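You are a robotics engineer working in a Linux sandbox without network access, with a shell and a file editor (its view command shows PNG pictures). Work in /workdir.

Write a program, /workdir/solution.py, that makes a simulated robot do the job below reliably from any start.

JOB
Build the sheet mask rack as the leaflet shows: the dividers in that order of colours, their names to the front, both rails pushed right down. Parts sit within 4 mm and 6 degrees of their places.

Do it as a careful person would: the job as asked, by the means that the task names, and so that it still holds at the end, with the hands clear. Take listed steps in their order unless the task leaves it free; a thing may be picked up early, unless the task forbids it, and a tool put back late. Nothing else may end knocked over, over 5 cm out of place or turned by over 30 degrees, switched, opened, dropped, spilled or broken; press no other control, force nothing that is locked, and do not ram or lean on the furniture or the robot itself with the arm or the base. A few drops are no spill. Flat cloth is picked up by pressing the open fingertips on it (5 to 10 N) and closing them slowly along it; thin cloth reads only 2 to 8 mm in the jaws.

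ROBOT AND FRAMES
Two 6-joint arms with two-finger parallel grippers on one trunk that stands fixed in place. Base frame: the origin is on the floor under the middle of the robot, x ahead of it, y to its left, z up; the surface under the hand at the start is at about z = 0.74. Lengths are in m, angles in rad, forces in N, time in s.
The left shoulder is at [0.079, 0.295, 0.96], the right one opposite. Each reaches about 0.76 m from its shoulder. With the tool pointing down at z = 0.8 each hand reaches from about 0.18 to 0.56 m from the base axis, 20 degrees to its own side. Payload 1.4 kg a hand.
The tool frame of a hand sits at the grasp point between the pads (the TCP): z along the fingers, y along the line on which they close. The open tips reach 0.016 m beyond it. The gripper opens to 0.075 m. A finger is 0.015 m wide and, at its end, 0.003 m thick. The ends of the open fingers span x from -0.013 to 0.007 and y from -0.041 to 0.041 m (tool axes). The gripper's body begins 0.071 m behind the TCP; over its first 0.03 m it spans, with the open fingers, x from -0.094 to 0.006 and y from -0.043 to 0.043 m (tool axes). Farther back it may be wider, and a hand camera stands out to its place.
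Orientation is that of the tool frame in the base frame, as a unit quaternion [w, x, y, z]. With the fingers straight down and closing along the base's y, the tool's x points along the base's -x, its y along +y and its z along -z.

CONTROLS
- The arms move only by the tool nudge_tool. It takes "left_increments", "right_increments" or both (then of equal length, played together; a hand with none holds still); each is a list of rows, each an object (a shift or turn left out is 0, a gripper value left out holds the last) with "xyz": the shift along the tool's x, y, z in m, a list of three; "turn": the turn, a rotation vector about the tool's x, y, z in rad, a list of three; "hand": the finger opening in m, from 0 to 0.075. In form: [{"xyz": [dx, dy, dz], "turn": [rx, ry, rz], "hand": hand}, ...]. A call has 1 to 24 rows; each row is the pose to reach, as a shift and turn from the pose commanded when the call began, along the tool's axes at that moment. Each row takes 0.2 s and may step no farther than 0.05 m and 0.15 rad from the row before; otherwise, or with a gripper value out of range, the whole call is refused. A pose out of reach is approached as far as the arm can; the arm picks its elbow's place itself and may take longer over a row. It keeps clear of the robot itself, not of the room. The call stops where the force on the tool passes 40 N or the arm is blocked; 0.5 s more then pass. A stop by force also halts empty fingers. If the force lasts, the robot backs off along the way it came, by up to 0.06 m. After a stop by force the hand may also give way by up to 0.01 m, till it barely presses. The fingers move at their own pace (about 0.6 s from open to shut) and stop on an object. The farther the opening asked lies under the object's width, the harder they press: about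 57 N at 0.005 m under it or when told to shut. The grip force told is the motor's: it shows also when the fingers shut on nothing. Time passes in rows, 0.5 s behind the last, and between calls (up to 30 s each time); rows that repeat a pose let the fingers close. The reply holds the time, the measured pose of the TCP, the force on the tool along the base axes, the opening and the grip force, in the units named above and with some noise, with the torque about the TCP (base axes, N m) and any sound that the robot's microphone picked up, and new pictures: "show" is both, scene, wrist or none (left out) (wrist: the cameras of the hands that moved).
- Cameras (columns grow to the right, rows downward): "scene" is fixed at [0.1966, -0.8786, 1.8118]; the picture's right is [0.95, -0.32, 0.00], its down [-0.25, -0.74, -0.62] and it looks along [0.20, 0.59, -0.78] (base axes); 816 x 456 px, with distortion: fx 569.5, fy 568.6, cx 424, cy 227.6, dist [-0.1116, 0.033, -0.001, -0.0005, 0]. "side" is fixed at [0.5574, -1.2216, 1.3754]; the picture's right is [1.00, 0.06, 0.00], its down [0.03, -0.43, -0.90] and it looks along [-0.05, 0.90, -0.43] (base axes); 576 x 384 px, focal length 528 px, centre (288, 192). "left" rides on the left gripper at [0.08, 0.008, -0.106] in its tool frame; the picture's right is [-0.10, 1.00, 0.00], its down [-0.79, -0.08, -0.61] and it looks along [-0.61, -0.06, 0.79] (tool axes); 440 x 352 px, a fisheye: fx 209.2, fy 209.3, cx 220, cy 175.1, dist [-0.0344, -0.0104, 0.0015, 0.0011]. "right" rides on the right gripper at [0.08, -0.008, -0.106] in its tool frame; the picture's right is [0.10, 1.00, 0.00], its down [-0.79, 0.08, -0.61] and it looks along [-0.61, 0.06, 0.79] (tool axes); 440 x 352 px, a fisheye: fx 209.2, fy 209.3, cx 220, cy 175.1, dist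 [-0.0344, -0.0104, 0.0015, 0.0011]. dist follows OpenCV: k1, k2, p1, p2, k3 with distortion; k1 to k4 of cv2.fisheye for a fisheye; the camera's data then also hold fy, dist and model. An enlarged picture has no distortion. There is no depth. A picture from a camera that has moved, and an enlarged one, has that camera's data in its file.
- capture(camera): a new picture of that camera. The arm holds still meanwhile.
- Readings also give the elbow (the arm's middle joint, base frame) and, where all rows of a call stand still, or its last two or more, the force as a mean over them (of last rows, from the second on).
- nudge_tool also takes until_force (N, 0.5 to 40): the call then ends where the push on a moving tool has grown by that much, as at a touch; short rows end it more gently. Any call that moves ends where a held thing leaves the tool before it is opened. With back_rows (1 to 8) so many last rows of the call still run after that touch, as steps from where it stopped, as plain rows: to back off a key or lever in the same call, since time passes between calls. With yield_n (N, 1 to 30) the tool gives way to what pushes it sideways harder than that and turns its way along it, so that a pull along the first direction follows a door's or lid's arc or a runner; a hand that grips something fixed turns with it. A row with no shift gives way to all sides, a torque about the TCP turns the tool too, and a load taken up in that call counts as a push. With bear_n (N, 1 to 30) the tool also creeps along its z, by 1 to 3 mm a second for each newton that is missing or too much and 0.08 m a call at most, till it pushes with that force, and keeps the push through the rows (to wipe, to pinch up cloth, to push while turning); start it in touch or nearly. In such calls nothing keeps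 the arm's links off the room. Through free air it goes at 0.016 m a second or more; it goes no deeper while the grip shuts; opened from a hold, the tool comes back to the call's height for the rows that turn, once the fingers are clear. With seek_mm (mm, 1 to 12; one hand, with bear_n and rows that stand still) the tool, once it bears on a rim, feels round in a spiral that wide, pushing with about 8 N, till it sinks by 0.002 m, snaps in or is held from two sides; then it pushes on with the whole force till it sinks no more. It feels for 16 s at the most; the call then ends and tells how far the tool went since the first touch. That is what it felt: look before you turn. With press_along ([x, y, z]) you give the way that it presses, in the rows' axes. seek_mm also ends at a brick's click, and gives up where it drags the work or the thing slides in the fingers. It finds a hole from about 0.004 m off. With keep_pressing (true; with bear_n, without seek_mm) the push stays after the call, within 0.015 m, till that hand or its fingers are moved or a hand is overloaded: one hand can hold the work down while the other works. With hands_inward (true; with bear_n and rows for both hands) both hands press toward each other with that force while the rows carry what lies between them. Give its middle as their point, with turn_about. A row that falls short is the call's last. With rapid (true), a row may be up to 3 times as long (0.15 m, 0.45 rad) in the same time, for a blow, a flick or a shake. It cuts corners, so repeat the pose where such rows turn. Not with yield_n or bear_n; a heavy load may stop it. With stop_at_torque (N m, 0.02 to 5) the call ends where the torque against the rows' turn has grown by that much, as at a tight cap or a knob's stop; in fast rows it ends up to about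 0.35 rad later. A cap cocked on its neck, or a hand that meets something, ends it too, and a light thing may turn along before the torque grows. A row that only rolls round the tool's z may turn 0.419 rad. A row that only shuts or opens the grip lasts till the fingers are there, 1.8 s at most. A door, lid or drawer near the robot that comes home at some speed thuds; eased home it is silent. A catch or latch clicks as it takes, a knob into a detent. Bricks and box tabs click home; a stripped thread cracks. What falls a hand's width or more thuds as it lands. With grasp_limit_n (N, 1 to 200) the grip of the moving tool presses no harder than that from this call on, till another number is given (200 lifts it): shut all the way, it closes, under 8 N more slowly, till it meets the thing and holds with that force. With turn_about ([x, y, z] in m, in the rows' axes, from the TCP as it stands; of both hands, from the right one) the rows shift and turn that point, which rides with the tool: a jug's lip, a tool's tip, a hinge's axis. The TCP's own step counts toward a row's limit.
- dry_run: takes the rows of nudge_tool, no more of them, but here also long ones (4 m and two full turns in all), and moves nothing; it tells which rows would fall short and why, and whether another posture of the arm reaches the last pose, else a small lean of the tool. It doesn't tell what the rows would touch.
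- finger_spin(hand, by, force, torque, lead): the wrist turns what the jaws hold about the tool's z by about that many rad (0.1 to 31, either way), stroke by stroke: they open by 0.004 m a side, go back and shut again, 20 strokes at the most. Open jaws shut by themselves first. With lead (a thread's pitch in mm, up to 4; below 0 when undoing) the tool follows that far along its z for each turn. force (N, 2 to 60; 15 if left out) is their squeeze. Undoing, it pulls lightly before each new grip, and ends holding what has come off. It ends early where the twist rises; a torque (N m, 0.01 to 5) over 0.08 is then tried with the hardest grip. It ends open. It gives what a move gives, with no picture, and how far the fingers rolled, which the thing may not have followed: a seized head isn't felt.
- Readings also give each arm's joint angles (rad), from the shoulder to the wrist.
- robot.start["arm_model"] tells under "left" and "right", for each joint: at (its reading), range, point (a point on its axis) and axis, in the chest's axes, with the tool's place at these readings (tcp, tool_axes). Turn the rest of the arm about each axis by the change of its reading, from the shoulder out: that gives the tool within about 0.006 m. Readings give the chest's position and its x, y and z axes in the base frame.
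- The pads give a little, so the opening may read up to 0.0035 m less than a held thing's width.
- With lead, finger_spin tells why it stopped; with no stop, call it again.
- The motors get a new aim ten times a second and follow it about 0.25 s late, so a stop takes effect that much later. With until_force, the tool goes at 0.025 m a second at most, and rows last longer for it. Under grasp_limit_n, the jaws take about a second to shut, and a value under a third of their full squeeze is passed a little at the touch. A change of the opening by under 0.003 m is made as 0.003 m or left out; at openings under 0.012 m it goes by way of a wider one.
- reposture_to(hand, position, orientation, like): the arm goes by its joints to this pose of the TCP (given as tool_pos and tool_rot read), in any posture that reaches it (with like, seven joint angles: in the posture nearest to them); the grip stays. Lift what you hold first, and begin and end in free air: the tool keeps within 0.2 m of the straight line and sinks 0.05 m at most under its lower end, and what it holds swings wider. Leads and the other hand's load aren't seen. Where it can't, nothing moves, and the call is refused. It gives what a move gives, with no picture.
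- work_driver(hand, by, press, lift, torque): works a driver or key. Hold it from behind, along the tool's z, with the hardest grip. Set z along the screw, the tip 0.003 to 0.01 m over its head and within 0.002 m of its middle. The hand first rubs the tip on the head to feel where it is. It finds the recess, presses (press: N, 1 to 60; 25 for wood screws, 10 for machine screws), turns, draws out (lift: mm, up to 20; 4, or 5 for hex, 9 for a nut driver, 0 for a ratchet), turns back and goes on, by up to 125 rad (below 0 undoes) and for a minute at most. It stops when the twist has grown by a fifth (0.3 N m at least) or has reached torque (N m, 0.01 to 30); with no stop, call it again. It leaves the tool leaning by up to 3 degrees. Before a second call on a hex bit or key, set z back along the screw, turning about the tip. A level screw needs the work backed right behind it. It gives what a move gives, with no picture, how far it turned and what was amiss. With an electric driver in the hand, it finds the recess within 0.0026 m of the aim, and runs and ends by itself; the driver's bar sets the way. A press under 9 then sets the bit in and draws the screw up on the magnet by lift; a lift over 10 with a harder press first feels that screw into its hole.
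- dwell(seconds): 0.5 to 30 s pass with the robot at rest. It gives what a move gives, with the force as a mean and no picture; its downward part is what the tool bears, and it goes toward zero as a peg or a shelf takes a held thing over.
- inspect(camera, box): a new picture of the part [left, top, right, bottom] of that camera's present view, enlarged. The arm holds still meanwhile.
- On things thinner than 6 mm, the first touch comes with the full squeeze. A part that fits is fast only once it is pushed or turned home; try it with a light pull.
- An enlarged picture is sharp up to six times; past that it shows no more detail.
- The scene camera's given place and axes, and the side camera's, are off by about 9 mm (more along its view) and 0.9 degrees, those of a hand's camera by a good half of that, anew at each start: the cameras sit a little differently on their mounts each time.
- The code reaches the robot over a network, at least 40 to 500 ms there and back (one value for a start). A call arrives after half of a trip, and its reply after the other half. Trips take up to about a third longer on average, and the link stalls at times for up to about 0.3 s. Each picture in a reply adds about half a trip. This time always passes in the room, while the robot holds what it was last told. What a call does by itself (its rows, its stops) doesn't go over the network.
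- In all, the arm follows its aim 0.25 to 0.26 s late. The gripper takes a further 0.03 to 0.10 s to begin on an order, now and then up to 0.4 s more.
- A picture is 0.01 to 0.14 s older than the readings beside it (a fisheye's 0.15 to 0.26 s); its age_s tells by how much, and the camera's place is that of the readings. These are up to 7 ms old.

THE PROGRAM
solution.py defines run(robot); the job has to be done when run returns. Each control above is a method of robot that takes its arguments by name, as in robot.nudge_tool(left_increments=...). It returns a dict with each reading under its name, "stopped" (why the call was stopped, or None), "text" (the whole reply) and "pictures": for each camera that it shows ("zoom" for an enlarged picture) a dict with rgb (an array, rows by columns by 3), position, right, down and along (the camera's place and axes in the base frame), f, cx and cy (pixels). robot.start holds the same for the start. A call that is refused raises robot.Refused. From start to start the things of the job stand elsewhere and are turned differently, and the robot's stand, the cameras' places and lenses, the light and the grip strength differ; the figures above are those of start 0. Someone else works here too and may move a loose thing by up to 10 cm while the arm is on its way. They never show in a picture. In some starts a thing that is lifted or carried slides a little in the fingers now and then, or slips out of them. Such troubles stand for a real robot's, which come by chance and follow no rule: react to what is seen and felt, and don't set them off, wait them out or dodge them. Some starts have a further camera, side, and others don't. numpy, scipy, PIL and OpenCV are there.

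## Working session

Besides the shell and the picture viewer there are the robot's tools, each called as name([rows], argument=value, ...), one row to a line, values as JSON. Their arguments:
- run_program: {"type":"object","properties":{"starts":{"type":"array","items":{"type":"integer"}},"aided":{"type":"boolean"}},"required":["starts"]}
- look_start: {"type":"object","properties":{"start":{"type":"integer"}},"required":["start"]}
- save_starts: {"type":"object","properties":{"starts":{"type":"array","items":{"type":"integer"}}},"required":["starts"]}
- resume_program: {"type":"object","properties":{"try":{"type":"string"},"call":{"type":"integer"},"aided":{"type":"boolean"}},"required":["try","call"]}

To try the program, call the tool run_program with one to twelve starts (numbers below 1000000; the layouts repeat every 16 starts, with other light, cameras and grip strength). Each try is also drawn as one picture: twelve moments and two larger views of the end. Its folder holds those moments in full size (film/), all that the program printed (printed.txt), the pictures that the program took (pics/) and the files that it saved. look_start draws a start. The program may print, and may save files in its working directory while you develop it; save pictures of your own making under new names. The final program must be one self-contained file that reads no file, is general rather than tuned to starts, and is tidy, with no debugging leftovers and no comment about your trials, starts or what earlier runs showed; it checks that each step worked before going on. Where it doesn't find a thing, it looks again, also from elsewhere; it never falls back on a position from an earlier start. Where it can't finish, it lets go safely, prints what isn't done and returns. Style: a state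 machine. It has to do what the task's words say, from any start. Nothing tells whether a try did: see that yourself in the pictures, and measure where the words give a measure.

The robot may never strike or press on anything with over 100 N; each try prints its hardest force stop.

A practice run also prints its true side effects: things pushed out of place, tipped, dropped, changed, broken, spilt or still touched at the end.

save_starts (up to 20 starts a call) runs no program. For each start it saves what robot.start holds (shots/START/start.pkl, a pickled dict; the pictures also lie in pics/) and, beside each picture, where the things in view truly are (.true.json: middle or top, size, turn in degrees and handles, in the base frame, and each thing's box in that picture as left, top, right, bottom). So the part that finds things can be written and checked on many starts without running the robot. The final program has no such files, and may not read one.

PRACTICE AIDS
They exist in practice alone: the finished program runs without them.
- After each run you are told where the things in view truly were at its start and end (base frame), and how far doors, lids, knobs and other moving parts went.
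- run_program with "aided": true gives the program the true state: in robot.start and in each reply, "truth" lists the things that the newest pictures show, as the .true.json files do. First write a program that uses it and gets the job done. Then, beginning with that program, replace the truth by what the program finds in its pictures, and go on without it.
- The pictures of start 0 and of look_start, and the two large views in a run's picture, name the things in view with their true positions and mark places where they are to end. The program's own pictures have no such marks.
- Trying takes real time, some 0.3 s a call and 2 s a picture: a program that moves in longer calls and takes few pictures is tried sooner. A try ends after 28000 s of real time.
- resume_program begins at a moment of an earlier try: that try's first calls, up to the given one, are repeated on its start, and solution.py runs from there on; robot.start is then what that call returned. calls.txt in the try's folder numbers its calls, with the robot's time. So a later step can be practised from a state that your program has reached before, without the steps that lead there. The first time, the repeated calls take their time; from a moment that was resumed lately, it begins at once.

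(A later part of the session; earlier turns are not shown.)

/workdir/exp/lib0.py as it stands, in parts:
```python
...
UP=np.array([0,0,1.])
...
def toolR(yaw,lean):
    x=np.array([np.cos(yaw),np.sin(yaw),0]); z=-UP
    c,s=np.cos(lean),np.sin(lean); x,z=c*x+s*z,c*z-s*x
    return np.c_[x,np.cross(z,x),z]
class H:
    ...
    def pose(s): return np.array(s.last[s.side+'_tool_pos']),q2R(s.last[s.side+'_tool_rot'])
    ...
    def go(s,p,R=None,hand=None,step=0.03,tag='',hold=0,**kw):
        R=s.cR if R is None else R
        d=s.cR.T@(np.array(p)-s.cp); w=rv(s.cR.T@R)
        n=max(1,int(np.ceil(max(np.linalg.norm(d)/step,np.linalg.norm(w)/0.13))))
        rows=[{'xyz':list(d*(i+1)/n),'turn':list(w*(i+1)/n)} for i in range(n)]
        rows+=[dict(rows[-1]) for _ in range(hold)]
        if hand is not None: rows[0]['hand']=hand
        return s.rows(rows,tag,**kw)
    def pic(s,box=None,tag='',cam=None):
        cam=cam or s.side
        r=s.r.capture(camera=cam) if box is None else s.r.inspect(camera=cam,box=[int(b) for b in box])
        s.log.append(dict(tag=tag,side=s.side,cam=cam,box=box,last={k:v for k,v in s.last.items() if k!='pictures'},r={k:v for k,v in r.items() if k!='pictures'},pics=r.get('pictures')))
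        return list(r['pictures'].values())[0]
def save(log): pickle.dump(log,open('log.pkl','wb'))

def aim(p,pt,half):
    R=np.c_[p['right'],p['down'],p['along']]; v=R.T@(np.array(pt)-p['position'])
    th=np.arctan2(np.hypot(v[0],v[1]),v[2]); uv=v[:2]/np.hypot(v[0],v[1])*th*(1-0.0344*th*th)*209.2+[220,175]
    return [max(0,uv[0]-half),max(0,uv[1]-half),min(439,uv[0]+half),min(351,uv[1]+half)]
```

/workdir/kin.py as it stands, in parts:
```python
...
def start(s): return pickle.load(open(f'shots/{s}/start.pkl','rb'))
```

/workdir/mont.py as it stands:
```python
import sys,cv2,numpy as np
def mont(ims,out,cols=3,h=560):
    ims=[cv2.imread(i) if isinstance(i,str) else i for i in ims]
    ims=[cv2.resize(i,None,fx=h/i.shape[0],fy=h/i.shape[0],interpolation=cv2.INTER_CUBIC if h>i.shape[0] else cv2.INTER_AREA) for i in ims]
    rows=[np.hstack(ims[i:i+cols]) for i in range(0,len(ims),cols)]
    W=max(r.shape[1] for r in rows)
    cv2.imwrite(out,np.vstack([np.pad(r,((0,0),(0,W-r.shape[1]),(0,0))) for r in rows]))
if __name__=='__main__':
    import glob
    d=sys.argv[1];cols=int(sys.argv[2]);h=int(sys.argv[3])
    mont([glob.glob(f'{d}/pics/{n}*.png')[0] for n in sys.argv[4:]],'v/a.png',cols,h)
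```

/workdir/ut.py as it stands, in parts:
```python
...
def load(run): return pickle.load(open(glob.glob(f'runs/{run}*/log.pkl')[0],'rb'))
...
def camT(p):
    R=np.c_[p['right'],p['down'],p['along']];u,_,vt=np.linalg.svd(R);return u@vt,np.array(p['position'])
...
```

View /workdir/v/a.png

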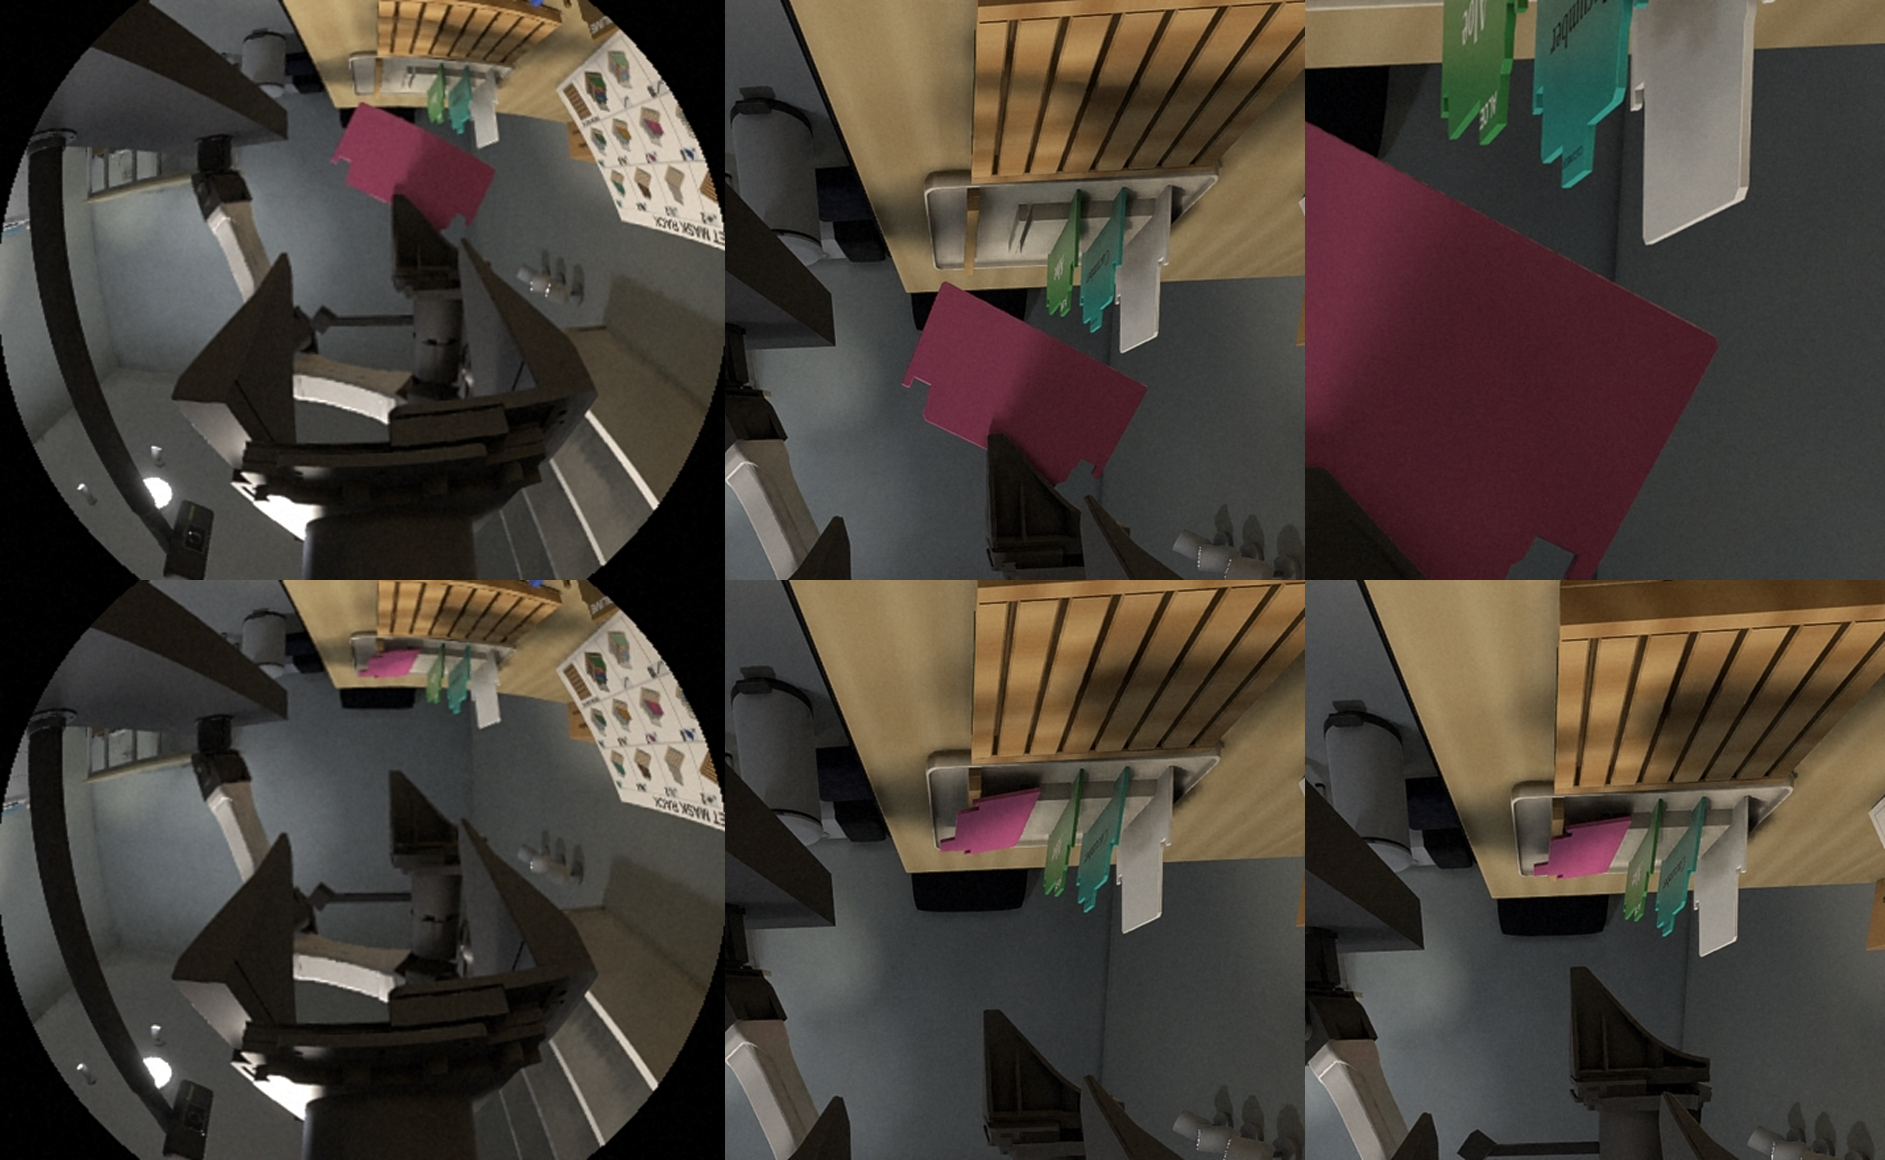

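```bash
cd /workdir
cat > exp/e5.py <<'E'
def run(robot):
    import io,contextlib
    with contextlib.redirect_stdout(io.StringIO()): work(robot)
def work(robot):
    log=[];R=H(robot,'right',log);L=H(robot,'left',log)
    d=np.radians
    T={t['name']:t for t in robot.start['truth']}
    b=np.array(T['grooved base']['centre'])
    def cam(A):
        p,Rr=A.pose();sg=1 if A.side=='left' else -1
        r=np.array([-.1*sg,1,0]);dn=np.array([-.79,-.08*sg,-.61]);al=np.array([-.61,-.06*sg,.79])
        return dict(position=p+Rr@[.08,.008*sg,-.106],right=Rr@r,down=Rr@dn,along=Rr@al)
    def look(A,tag,pt,size=0.17):
        c=cam(A);half=min(120,209*np.arctan(size/np.linalg.norm(pt-c['position'])))
        A.pic(aim(c,pt,half),tag)
    lt=np.array(T['left file tray']['centre']);rt=np.array(T['right file tray']['centre'])
    R.go([0.36,-0.28,1.03],toolR(d(180),d(15)),hold=1);R.pic(tag='survey')
    L.go([0.36,0.12,1.03],toolR(d(180),d(15)),hold=1);L.pic(tag='survey')
    look(R,'base',b);look(R,'tray',rt,.2);look(L,'tray',lt,.2);look(L,'base',b)
    for A,sg in ((R,-1),(L,1)):
        A.go([0.40,sg*0.50,0.95],toolR(d(180+sg*60),d(-20)),hold=1)
        for w in (0.075,0.03,0.0):
            A.go(A.cp,hand=w,hold=3);A.pic([140,110,300,270],'fingers')
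    for p,yaw,lean in (([.36,-.25,.97],120,-10),([b[0]-.04,b[1]-.04,.93],90,-25),([b[0]-.04,b[1]-.07,.92],90,-50),([b[0]-.03,b[1]+.03,.93],100,0),([b[0]-.05,b[1],.93],180,25),([b[0]+.02,b[1],.93],180,0),([b[0]-.08,b[1]-.05,.93],240,10),([b[0]-.03,b[1]-.04,.93],90,-25)):
        R.go(p,toolR(d(yaw),d(lean)),hold=1);look(R,'base',b)
    R.go([rt[0]-.03,rt[1],.93],toolR(d(90),d(-20)),hold=1);look(R,'tray',rt,.2)
    R.go([0.3,-0.45,1.0],toolR(d(180),0))
    for p,yaw,lean in (([.35,.25,.97],220,-10),([lt[0]-.03,lt[1],.93],270,-25),([lt[0]-.03,lt[1]-.03,.93],270,-45),([.33,.05,.95],300,-45),([.30,.0,.95],290,-30),([.33,.1,.95],200,20)):
        L.go(p,toolR(d(yaw),d(lean)),hold=1);look(L,'base',b);look(L,'tray',lt,.2)
    save(log)
E
cat exp/lib0.py exp/e5.py > solution.py
```

```text
(no output)
```

run_program(starts=[17,22,28,35,47,56], aided=true)

```text
start 17: the program ran to its end; ended at 76 s after 59 calls; force stops 0; side effects: none; picture: runs/007_start17/film.png
truly, at the start (base frame, m): grooved base middle [0.42, -0.173, 0.751], turned -102.0 degrees; back plate middle [0.532, -0.45, 0.811], turned -84.0 degrees; olive divider middle [0.488, 0.136, 0.801], turned -69.0 degrees; cucumber divider middle [0.481, -0.456, 0.801], turned -84.0 degrees; blueberry divider middle [0.446, 0.12, 0.801], turned -69.0 degrees; pomegranate divider middle [0.394, -0.466, 0.795], turned -84.0 degrees; honey divider middle [0.532, 0.153, 0.795], turned -69.0 degrees; aloe divider middle [0.439, -0.461, 0.795], turned -84.0 degrees; notched rail middle [0.348, 0.082, 0.755], turned 21.0 degrees; notched rail middle [0.333, -0.472, 0.755], turned 6.0 degrees; left file tray middle [0.434, 0.115, 0.75], turned -69.0 degrees; right file tray middle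 [0.424, -0.462, 0.75], turned -84.0 degrees
truly, at the end (base frame, m): grooved base middle [0.42, -0.173, 0.751], turned -102.0 degrees; back plate middle [0.532, -0.45, 0.811], turned -84.0 degrees; olive divider middle [0.488, 0.136, 0.801], turned -69.0 degrees; cucumber divider middle [0.481, -0.456, 0.801], turned -84.0 degrees; blueberry divider middle [0.446, 0.12, 0.801], turned -69.0 degrees; pomegranate divider middle [0.394, -0.466, 0.795], turned -84.0 degrees; honey divider middle [0.532, 0.153, 0.795], turned -69.0 degrees; aloe divider middle [0.439, -0.461, 0.795], turned -84.0 degrees; notched rail middle [0.348, 0.082, 0.755], turned 21.0 degrees; notched rail middle [0.333, -0.472, 0.755], turned 6.0 degrees; left file tray middle [0.434, 0.115, 0.75], turned -69.0 degrees; right file tray middle [0.424, -0.462, 0.75], turned -84.0 degrees

start 22: the program ran to its end; ended at 83 s after 59 calls; force stops 0; side effects: none; picture: runs/007_start22/film.png
truly, at the start (base frame, m): grooved base middle [0.499, -0.116, 0.751], turned -89.0 degrees; back plate middle [0.582, -0.396, 0.811], turned -100.0 degrees; olive divider middle [0.534, 0.156, 0.801], turned -101.0 degrees; cucumber divider middle [0.532, -0.387, 0.801], turned -100.0 degrees; blueberry divider middle [0.49, 0.165, 0.801], turned -101.0 degrees; pomegranate divider middle [0.446, -0.372, 0.795], turned -100.0 degrees; honey divider middle [0.58, 0.147, 0.795], turned -101.0 degrees; aloe divider middle [0.49, -0.38, 0.795], turned -100.0 degrees; notched rail middle [0.387, 0.185, 0.755], turned -11.0 degrees; notched rail middle [0.384, -0.362, 0.755], turned -10.0 degrees; right file tray middle [0.475, -0.377, 0.75], turned -100.0 degrees; left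 file tray middle [0.477, 0.167, 0.75], turned -101.0 degrees
truly, at the end (base frame, m): grooved base middle [0.499, -0.116, 0.751], turned -89.0 degrees; back plate middle [0.582, -0.396, 0.811], turned -100.0 degrees; olive divider middle [0.534, 0.156, 0.801], turned -101.0 degrees; cucumber divider middle [0.532, -0.387, 0.801], turned -100.0 degrees; blueberry divider middle [0.49, 0.165, 0.801], turned -101.0 degrees; pomegranate divider middle [0.446, -0.372, 0.795], turned -100.0 degrees; honey divider middle [0.58, 0.147, 0.795], turned -101.0 degrees; aloe divider middle [0.49, -0.38, 0.795], turned -100.0 degrees; notched rail middle [0.387, 0.185, 0.755], turned -11.0 degrees; notched rail middle [0.384, -0.362, 0.755], turned -10.0 degrees; left file tray middle [0.477, 0.167, 0.75], turned -101.0 degrees; right file tray middle [0.475, -0.377, 0.75], turned -100.0 degrees

start 28: the program ran to its end; ended at 58 s after 59 calls; force stops 0; side effects: none; picture: runs/007_start28/film.png
truly, at the start (base frame, m): grooved base middle [0.483, -0.173, 0.751], turned -82.0 degrees; back plate middle [0.587, -0.437, 0.811], turned -88.0 degrees; olive divider middle [0.51, 0.11, 0.801], turned -87.0 degrees; cucumber divider middle [0.536, -0.438, 0.801], turned -88.0 degrees; blueberry divider middle [0.465, 0.108, 0.801], turned -87.0 degrees; pomegranate divider middle [0.449, -0.441, 0.795], turned -88.0 degrees; honey divider middle [0.557, 0.112, 0.795], turned -87.0 degrees; aloe divider middle [0.494, -0.44, 0.795], turned -88.0 degrees; notched rail middle [0.361, 0.103, 0.755], turned 3.0 degrees; notched rail middle [0.387, -0.444, 0.755], turned 2.0 degrees; right file tray middle [0.479, -0.44, 0.75], turned -88.0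 degrees; left file tray middle [0.453, 0.107, 0.75], turned -87.0 degrees
truly, at the end (base frame, m): grooved base middle [0.483, -0.173, 0.751], turned -82.0 degrees; back plate middle [0.587, -0.437, 0.811], turned -88.0 degrees; olive divider middle [0.51, 0.11, 0.801], turned -87.0 degrees; cucumber divider middle [0.536, -0.438, 0.801], turned -88.0 degrees; blueberry divider middle [0.465, 0.108, 0.801], turned -87.0 degrees; pomegranate divider middle [0.449, -0.441, 0.795], turned -88.0 degrees; honey divider middle [0.557, 0.112, 0.795], turned -87.0 degrees; aloe divider middle [0.494, -0.44, 0.795], turned -88.0 degrees; notched rail middle [0.361, 0.103, 0.755], turned 3.0 degrees; notched rail middle [0.387, -0.444, 0.755], turned 2.0 degrees; right file tray middle [0.479, -0.44, 0.75], turned -88.0 degrees; left file tray middle [0.453, 0.107, 0.75], turned -87.0 degrees; rack leaflet middle [0.787, -0.197, 0.873], turned -84.0 degrees

start 35: the program ran to its end; ended at 65 s after 59 calls; force stops 0; side effects: none; picture: runs/007_start35/film.png
truly, at the start (base frame, m): grooved base middle [0.425, -0.104, 0.751], turned -92.0 degrees; back plate middle [0.542, -0.375, 0.811], turned -100.0 degrees; olive divider middle [0.488, 0.223, 0.801], turned -93.0 degrees; cucumber divider middle [0.492, -0.366, 0.801], turned -100.0 degrees; blueberry divider middle [0.443, 0.225, 0.801], turned -93.0 degrees; pomegranate divider middle [0.406, -0.35, 0.795], turned -100.0 degrees; honey divider middle [0.536, 0.22, 0.795], turned -93.0 degrees; aloe divider middle [0.45, -0.358, 0.795], turned -100.0 degrees; notched rail middle [0.339, 0.231, 0.755], turned -3.0 degrees; notched rail middle [0.345, -0.339, 0.755], turned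 -10.0 degrees; right file tray middle [0.435, -0.355, 0.75], turned -100.0 degrees; left file tray middle [0.431, 0.226, 0.75], turned -93.0 degrees
truly, at the end (base frame, m): grooved base middle [0.425, -0.104, 0.751], turned -92.0 degrees; back plate middle [0.542, -0.375, 0.811], turned -100.0 degrees; olive divider middle [0.488, 0.223, 0.801], turned -93.0 degrees; cucumber divider middle [0.492, -0.366, 0.801], turned -100.0 degrees; blueberry divider middle [0.443, 0.225, 0.801], turned -93.0 degrees; pomegranate divider middle [0.406, -0.35, 0.795], turned -100.0 degrees; honey divider middle [0.536, 0.22, 0.795], turned -93.0 degrees; aloe divider middle [0.45, -0.358, 0.795], turned -100.0 degrees; notched rail middle [0.339, 0.231, 0.755], turned -3.0 degrees; notched rail middle [0.345, -0.339, 0.755], turned -10.0 degrees; left file tray middle [0.431, 0.226, 0.75], turned -93.0 degrees; right file tray middle [0.435, -0.355, 0.75], turned -100.0 degrees; rack leaflet middle [0.748, 0.025, 0.873], turned -79.0 degrees

start 47: the program ran to its end; ended at 58 s after 59 calls; force stops 0; side effects: none; picture: runs/007_start47/film.png
truly, at the start (base frame, m): grooved base middle [0.477, -0.165, 0.751], turned -98.0 degrees; back plate middle [0.582, -0.406, 0.811], turned -92.0 degrees; olive divider middle [0.522, 0.133, 0.801], turned -87.0 degrees; cucumber divider middle [0.531, -0.404, 0.801], turned -92.0 degrees; blueberry divider middle [0.477, 0.131, 0.801], turned -87.0 degrees; pomegranate divider middle [0.444, -0.402, 0.795], turned -92.0 degrees; honey divider middle [0.569, 0.136, 0.795], turned -87.0 degrees; aloe divider middle [0.489, -0.403, 0.795], turned -92.0 degrees; notched rail middle [0.372,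 0.125, 0.755], turned 3.0 degrees; notched rail middle [0.382, -0.4, 0.755], turned -2.0 degrees; left file tray middle [0.464, 0.13, 0.75], turned -87.0 degrees; right file tray middle [0.474, -0.403, 0.75], turned -92.0 degrees
truly, at the end (base frame, m): grooved base middle [0.477, -0.165, 0.751], turned -98.0 degrees; back plate middle [0.582, -0.406, 0.811], turned -92.0 degrees; olive divider middle [0.522, 0.133, 0.801], turned -87.0 degrees; cucumber divider middle [0.531, -0.404, 0.801], turned -92.0 degrees; blueberry divider middle [0.477, 0.131, 0.801], turned -87.0 degrees; pomegranate divider middle [0.444, -0.402, 0.795], turned -92.0 degrees; honey divider middle [0.569, 0.136, 0.795], turned -87.0 degrees; aloe divider middle [0.489, -0.403, 0.795], turned -92.0 degrees; notched rail middle [0.372, 0.125, 0.755], turned 3.0 degrees; notched rail middle [0.382, -0.4, 0.755], turned -2.0 degrees; right file tray middle [0.474, -0.403, 0.75], turned -92.0 degrees; left file tray middle [0.464, 0.13, 0.75], turned -87.0 degrees

start 56: the program ran to its end; ended at 57 s after 59 calls; force stops 0; side effects: none; picture: runs/007_start56/film.png
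truly, at the start (base frame, m): grooved base middle [0.504, -0.107, 0.751], turned -90.0 degrees; back plate middle [0.564, -0.347, 0.811], turned -94.0 degrees; olive divider middle [0.525, 0.227, 0.801], turned -78.0 degrees; cucumber divider middle [0.514, -0.344, 0.801], turned -94.0 degrees; blueberry divider middle [0.481, 0.217, 0.801], turned -78.0 degrees; pomegranate divider middle [0.426, -0.338, 0.795], turned -94.0 degrees; honey divider middle [0.571, 0.236, 0.795], turned -78.0 degrees; aloe divider middle [0.471, -0.341, 0.795], turned -94.0 degrees; notched rail middle [0.378, 0.196, 0.755], turned 12.0 degrees; notched rail middle [0.364, -0.334, 0.755], turned -4.0 degrees; left file tray middle [0.468, 0.215, 0.75], turned -78.0 degrees; right file tray middle [0.456, -0.34, 0.75], turned -94.0 degrees
truly, at the end (base frame, m): grooved base middle [0.504, -0.107, 0.751], turned -90.0 degrees; back plate middle [0.564, -0.347, 0.811], turned -94.0 degrees; olive divider middle [0.525, 0.227, 0.801], turned -78.0 degrees; cucumber divider middle [0.514, -0.344, 0.801], turned -94.0 degrees; blueberry divider middle [0.481, 0.217, 0.801], turned -78.0 degrees; pomegranate divider middle [0.426, -0.338, 0.795], turned -94.0 degrees; honey divider middle [0.571, 0.236, 0.795], turned -78.0 degrees; aloe divider middle [0.471, -0.341, 0.795], turned -94.0 degrees; notched rail middle [0.378, 0.196, 0.755], turned 12.0 degrees; notched rail middle [0.364, -0.334, 0.755], turned -4.0 degrees; right file tray middle [0.456, -0.34, 0.75], turned -94.0 degrees; left file tray middle [0.468, 0.215, 0.75], turned -78.0 degrees
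```

```bash
cd /workdir; python3 -c "
from ut import *
import glob
ims=[]
for d in sorted(glob.glob('runs/007*')):
    log=pickle.load(open(d+'/log.pkl','rb'));P=[e for e in log if e.get('pics')]
    ims+= [pic(P[i])['rgb'][:,:,::-1] for i in (0,1,2,3,4,7)]
mont(ims,'v/a.png',6,290)
"; cat runs/007_start17/calls.txt | head -5
```

```text
1 2.3 s nudge_tool
2 2.6 s capture
3 4.6 s nudge_tool
4 4.9 s capture
5 5.5 s inspect
```

View /workdir/v/a.png

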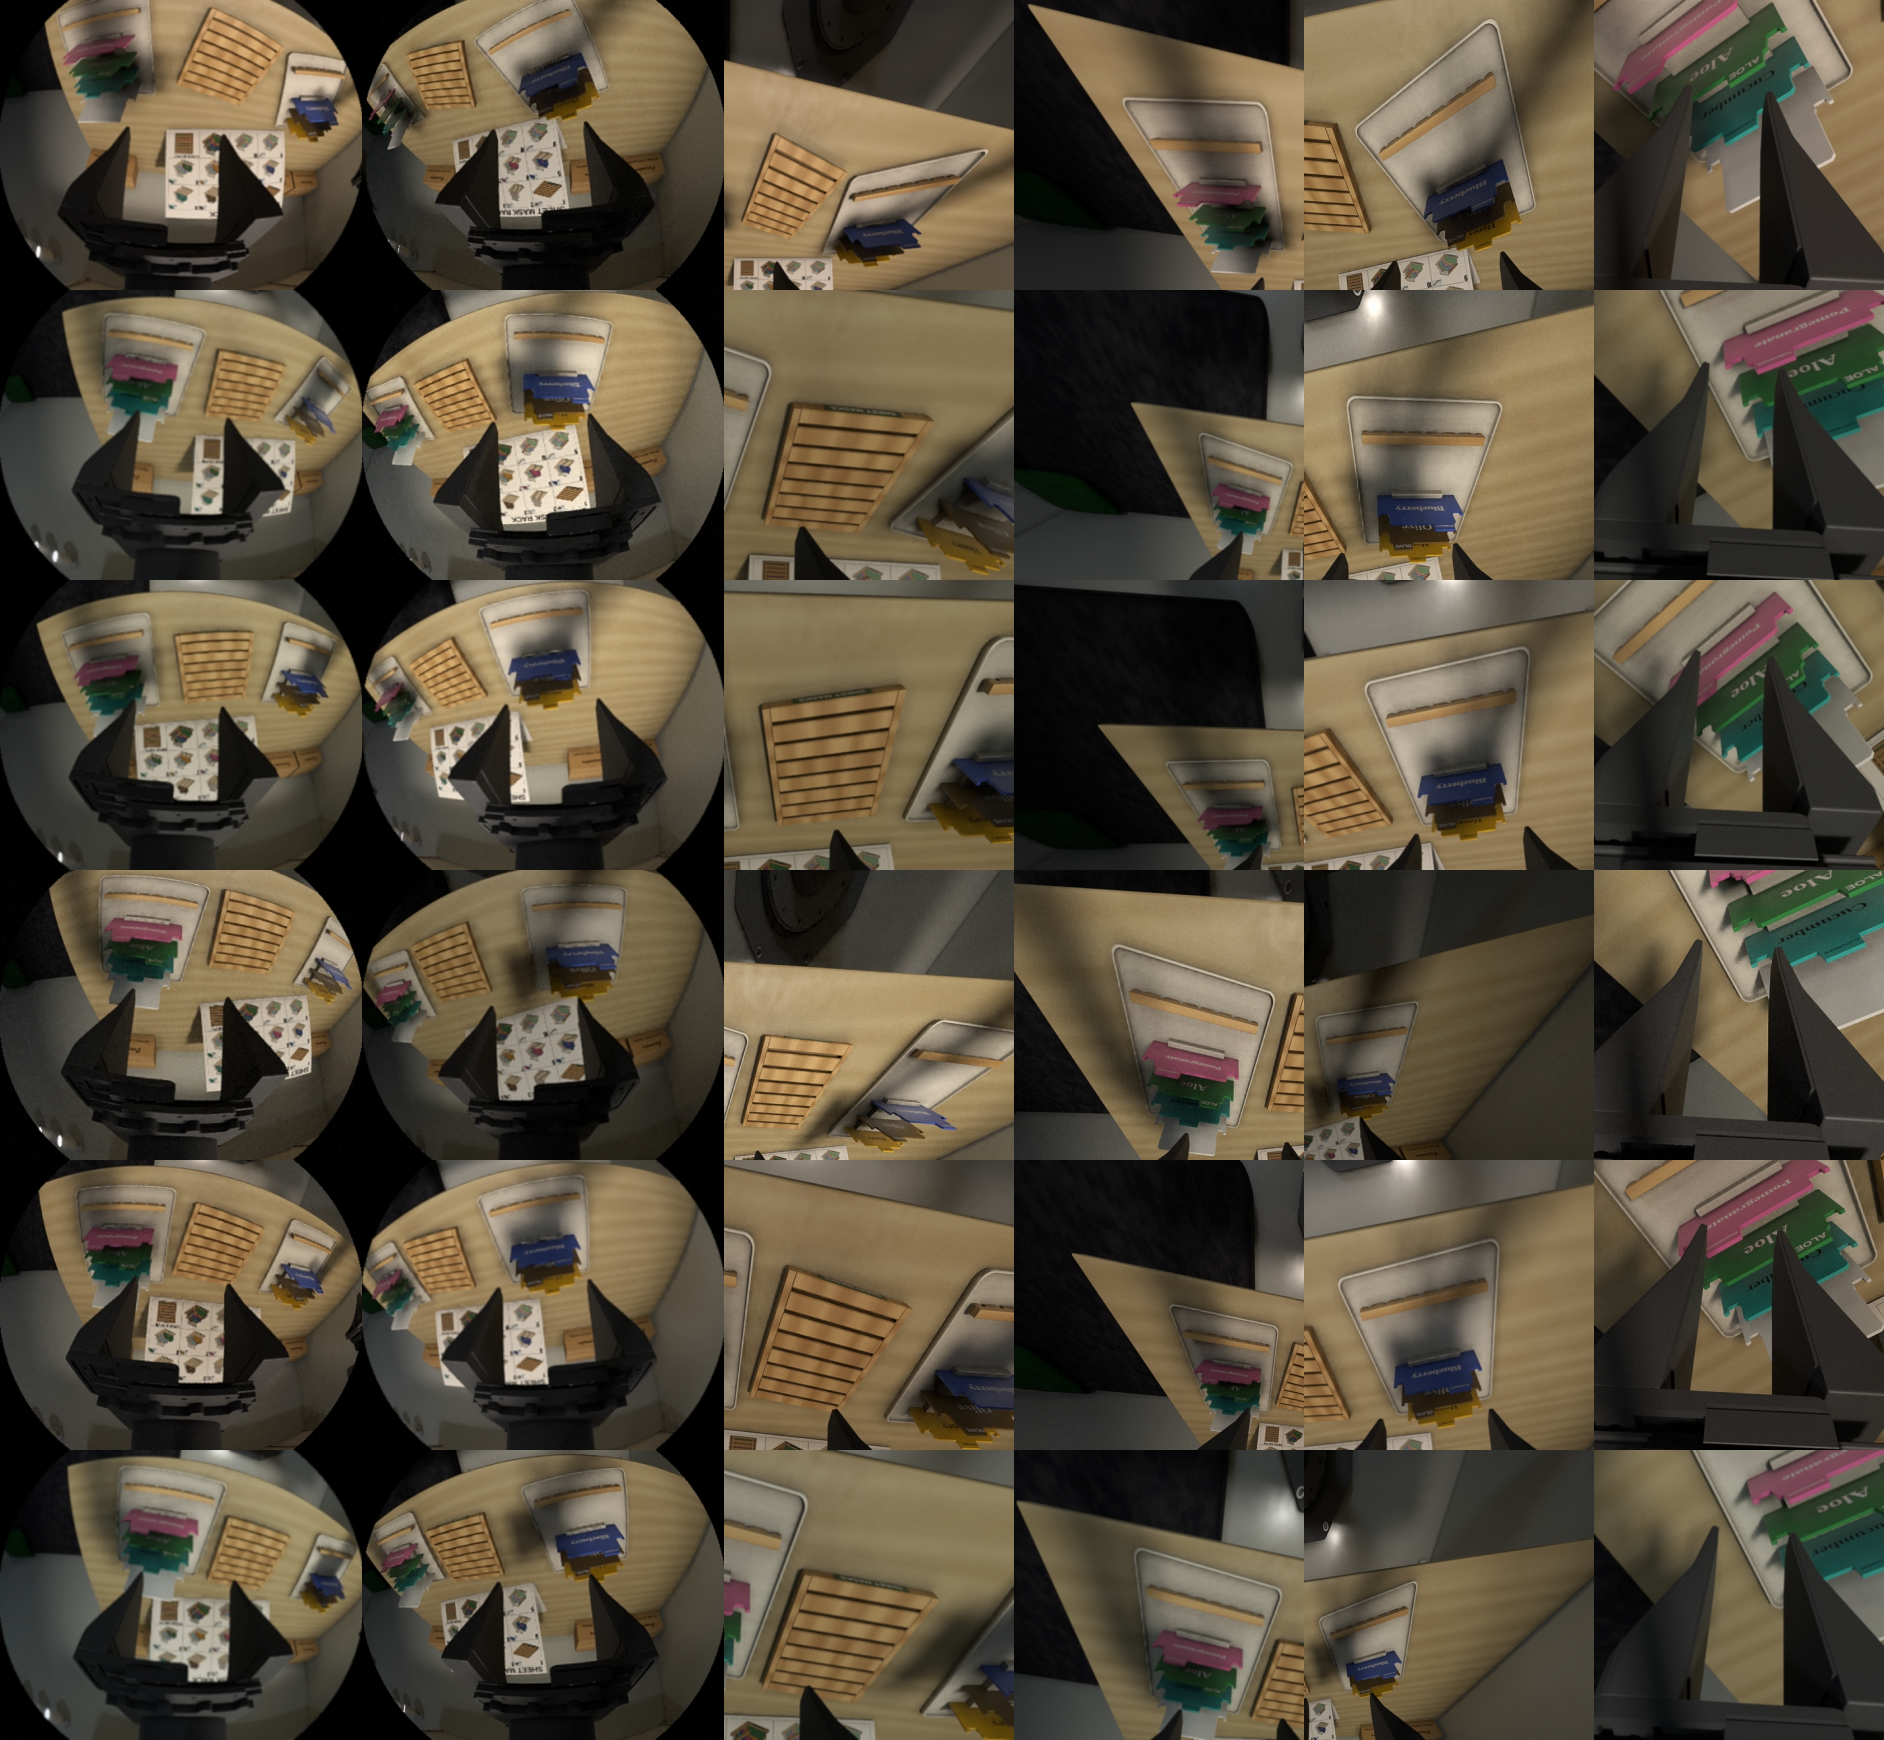

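```bash
cd /workdir; cat > exp/e6.py <<'E'
def run(robot):
    log=[];R=H(robot,'right',log);L=H(robot,'left',log)
    d=np.radians
    c=robot.start['pictures']['side'];cp=np.array(c['position']);CR=np.c_[c['right'],c['down'],c['along']]
    p=np.array([0.40,-0.25,0.93]);v=p+[0,0,.03]-cp;v/=np.linalg.norm(v)
    z=-UP+v*v[2];z/=np.linalg.norm(z)
    def box(pt,h):
        q=CR.T@(pt-cp);u=q[:2]/q[2]*c['f']+[c['cx'],c['cy']];return [u[0]-h,u[1]-h,u[0]+h,u[1]+h]
    R.go(p,toolR(d(180),0),hand=0.03)
    for x in (np.cross(v,z),v,np.cross(v,z),-v):
        x=x if abs(x[0])<.5 or x[0]<0 else -x
        Rt=np.c_[x,np.cross(z,x),z];R.go(p,Rt,hold=1)
        R.pic(box(p-z*.04-x*.03,40),'g',cam='side');R.pic(box(p-z*.1-x*.02,90),'g',cam='side')
    save(log)
E
cat exp/lib0.py exp/e6.py > solution.py
```

```text
(no output)
```

run_program(starts=[0])

```text
start 0: the program ran to its end; ended at 16 s after 13 calls; force stops 0; side effects: none; picture: runs/008_start0/film.png
truly, at the start (base frame, m): grooved base middle [0.45, -0.15, 0.751], turned -90.0 degrees; back plate middle [0.546, -0.382, 0.811], turned -90.0 degrees; olive divider middle [0.491, 0.122, 0.801], turned -90.0 degrees; cucumber divider middle [0.496, -0.382, 0.801], turned -90.0 degrees; blueberry divider middle [0.446, 0.122, 0.801], turned -90.0 degrees; pomegranate divider middle [0.408, -0.381, 0.795], turned -90.0 degrees; honey divider middle [0.538, 0.122, 0.795], turned -90.0 degrees; aloe divider middle [0.453, -0.382, 0.795], turned -90.0 degrees; notched rail middle [0.341, 0.122, 0.755], turned 0.0 degrees; notched rail middle [0.346, -0.381, 0.755], turned 0.0 degrees; left file tray middle [0.433, 0.122, 0.75], turned -90.0 degrees; right file tray middle [0.438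, -0.381, 0.75], turned -90.0 degrees
truly, at the end (base frame, m): grooved base middle [0.45, -0.15, 0.751], turned -90.0 degrees; back plate middle [0.546, -0.382, 0.811], turned -90.0 degrees; olive divider middle [0.491, 0.122, 0.801], turned -90.0 degrees; cucumber divider middle [0.496, -0.382, 0.801], turned -90.0 degrees; blueberry divider middle [0.446, 0.122, 0.801], turned -90.0 degrees; pomegranate divider middle [0.408, -0.381, 0.795], turned -90.0 degrees; honey divider middle [0.538, 0.122, 0.795], turned -90.0 degrees; aloe divider middle [0.453, -0.382, 0.795], turned -90.0 degrees; notched rail middle [0.341, 0.122, 0.755], turned 0.0 degrees; notched rail middle [0.346, -0.381, 0.755], turned 0.0 degrees; right file tray middle [0.438, -0.381, 0.75], turned -90.0 degrees; left file tray middle [0.433, 0.122, 0.75], turned -90.0 degrees; rack leaflet middle [0.756, -0.131, 0.873], turned -78.0 degrees
 right t 2.2 p [ 0.399  -0.2482  0.9286] err mm [-1.   1.8 -1.4] deg [ 0.2 -0.1  0.2] F [-1.9, 0.0, 0.2] w 0.0304 None
 right t 3.8 p [ 0.3996 -0.2493  0.9291] err mm [-0.4  0.7 -0.9] deg [0.3 0.2 0.3] F [-1.9, -0.1, -0.4] w 0.0304 None
 right t 7.6 p [ 0.4002 -0.2501  0.929 ] err mm [ 0.2 -0.1 -1. ] deg [0.  0.2 0.2] F [1.0, 0.4, 0.5] w 0.0304 None
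 right t 11.4 p [ 0.399  -0.2502  0.9301] err mm [-1.  -0.2  0.1] deg [ 0.2 -0.1 -0.2] F [-0.8, 0.4, 0.7] w 0.0304 None
 right t 15.3 p [ 0.3997 -0.2497  0.9292] err mm [-0.3  0.3 -0.8] deg [-0.1 -0.1 -0.2] F [1.9, 0.8, 0.5] w 0.0304 None
```

```bash
cd /workdir; cat > t3.py <<'E'
from ut import *
log=load('008');P=[e for e in log if e.get('pics')]
ims=[]
for i in (0,2,6,1,3,7):
    e=P[i];p=pic(e);R,c=camT(p)
    tp=np.array(e['last']['right_tool_pos']);q=e['last']['right_tool_rot'];Rt=Rot.from_quat([*q[1:],q[0]]).as_matrix()
    v=(tp-c)/np.linalg.norm(tp-c);ax=0 if abs(Rt[:,0]@v)<.5 else 1
    s=4 if i%2==0 else 2;W=600
    a,z=np.meshgrid((np.arange(W)-W/2)/s-(30 if ax==0 else 0),(np.arange(W)-W)/s+35)
    X=tp+a[...,None]*Rt[:,ax]/1e3+z[...,None]*Rt[:,2]/1e3+(Rt[:,0]*(-.044 if (i%2 and ax==1) else 0))
    Y=(X-c)@R;uv=(Y[...,:2]/Y[...,2:]*p['f']+[p['cx'],p['cy']]).astype(np.float32)
    im=cv2.remap(p['rgb'][:,:,::-1].copy(),uv[...,0],uv[...,1],cv2.INTER_CUBIC);im=((im/255.)**.5*255).astype(np.uint8)
    st=10 if s==4 else 20
    for A in range(-200,200,st):
        X_=int((A+(30 if ax==0 else 0))*s+W/2);cv2.putText(im,str(A),(X_-8,12),0,.35,(0,255,255))
        for Z in range(-300,40,st):
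            Y_=int((Z-35)*s+W);cv2.circle(im,(X_,Y_),1,(0,255,255) if A or Z else (0,0,255),-1);cv2.putText(im,str(Z),(0,Y_+4),0,.35,(0,255,255))
    ims.append(im)
mont(ims,'v/a.png',3,600)
E
python3 t3.py
```

```text
(no output)
```

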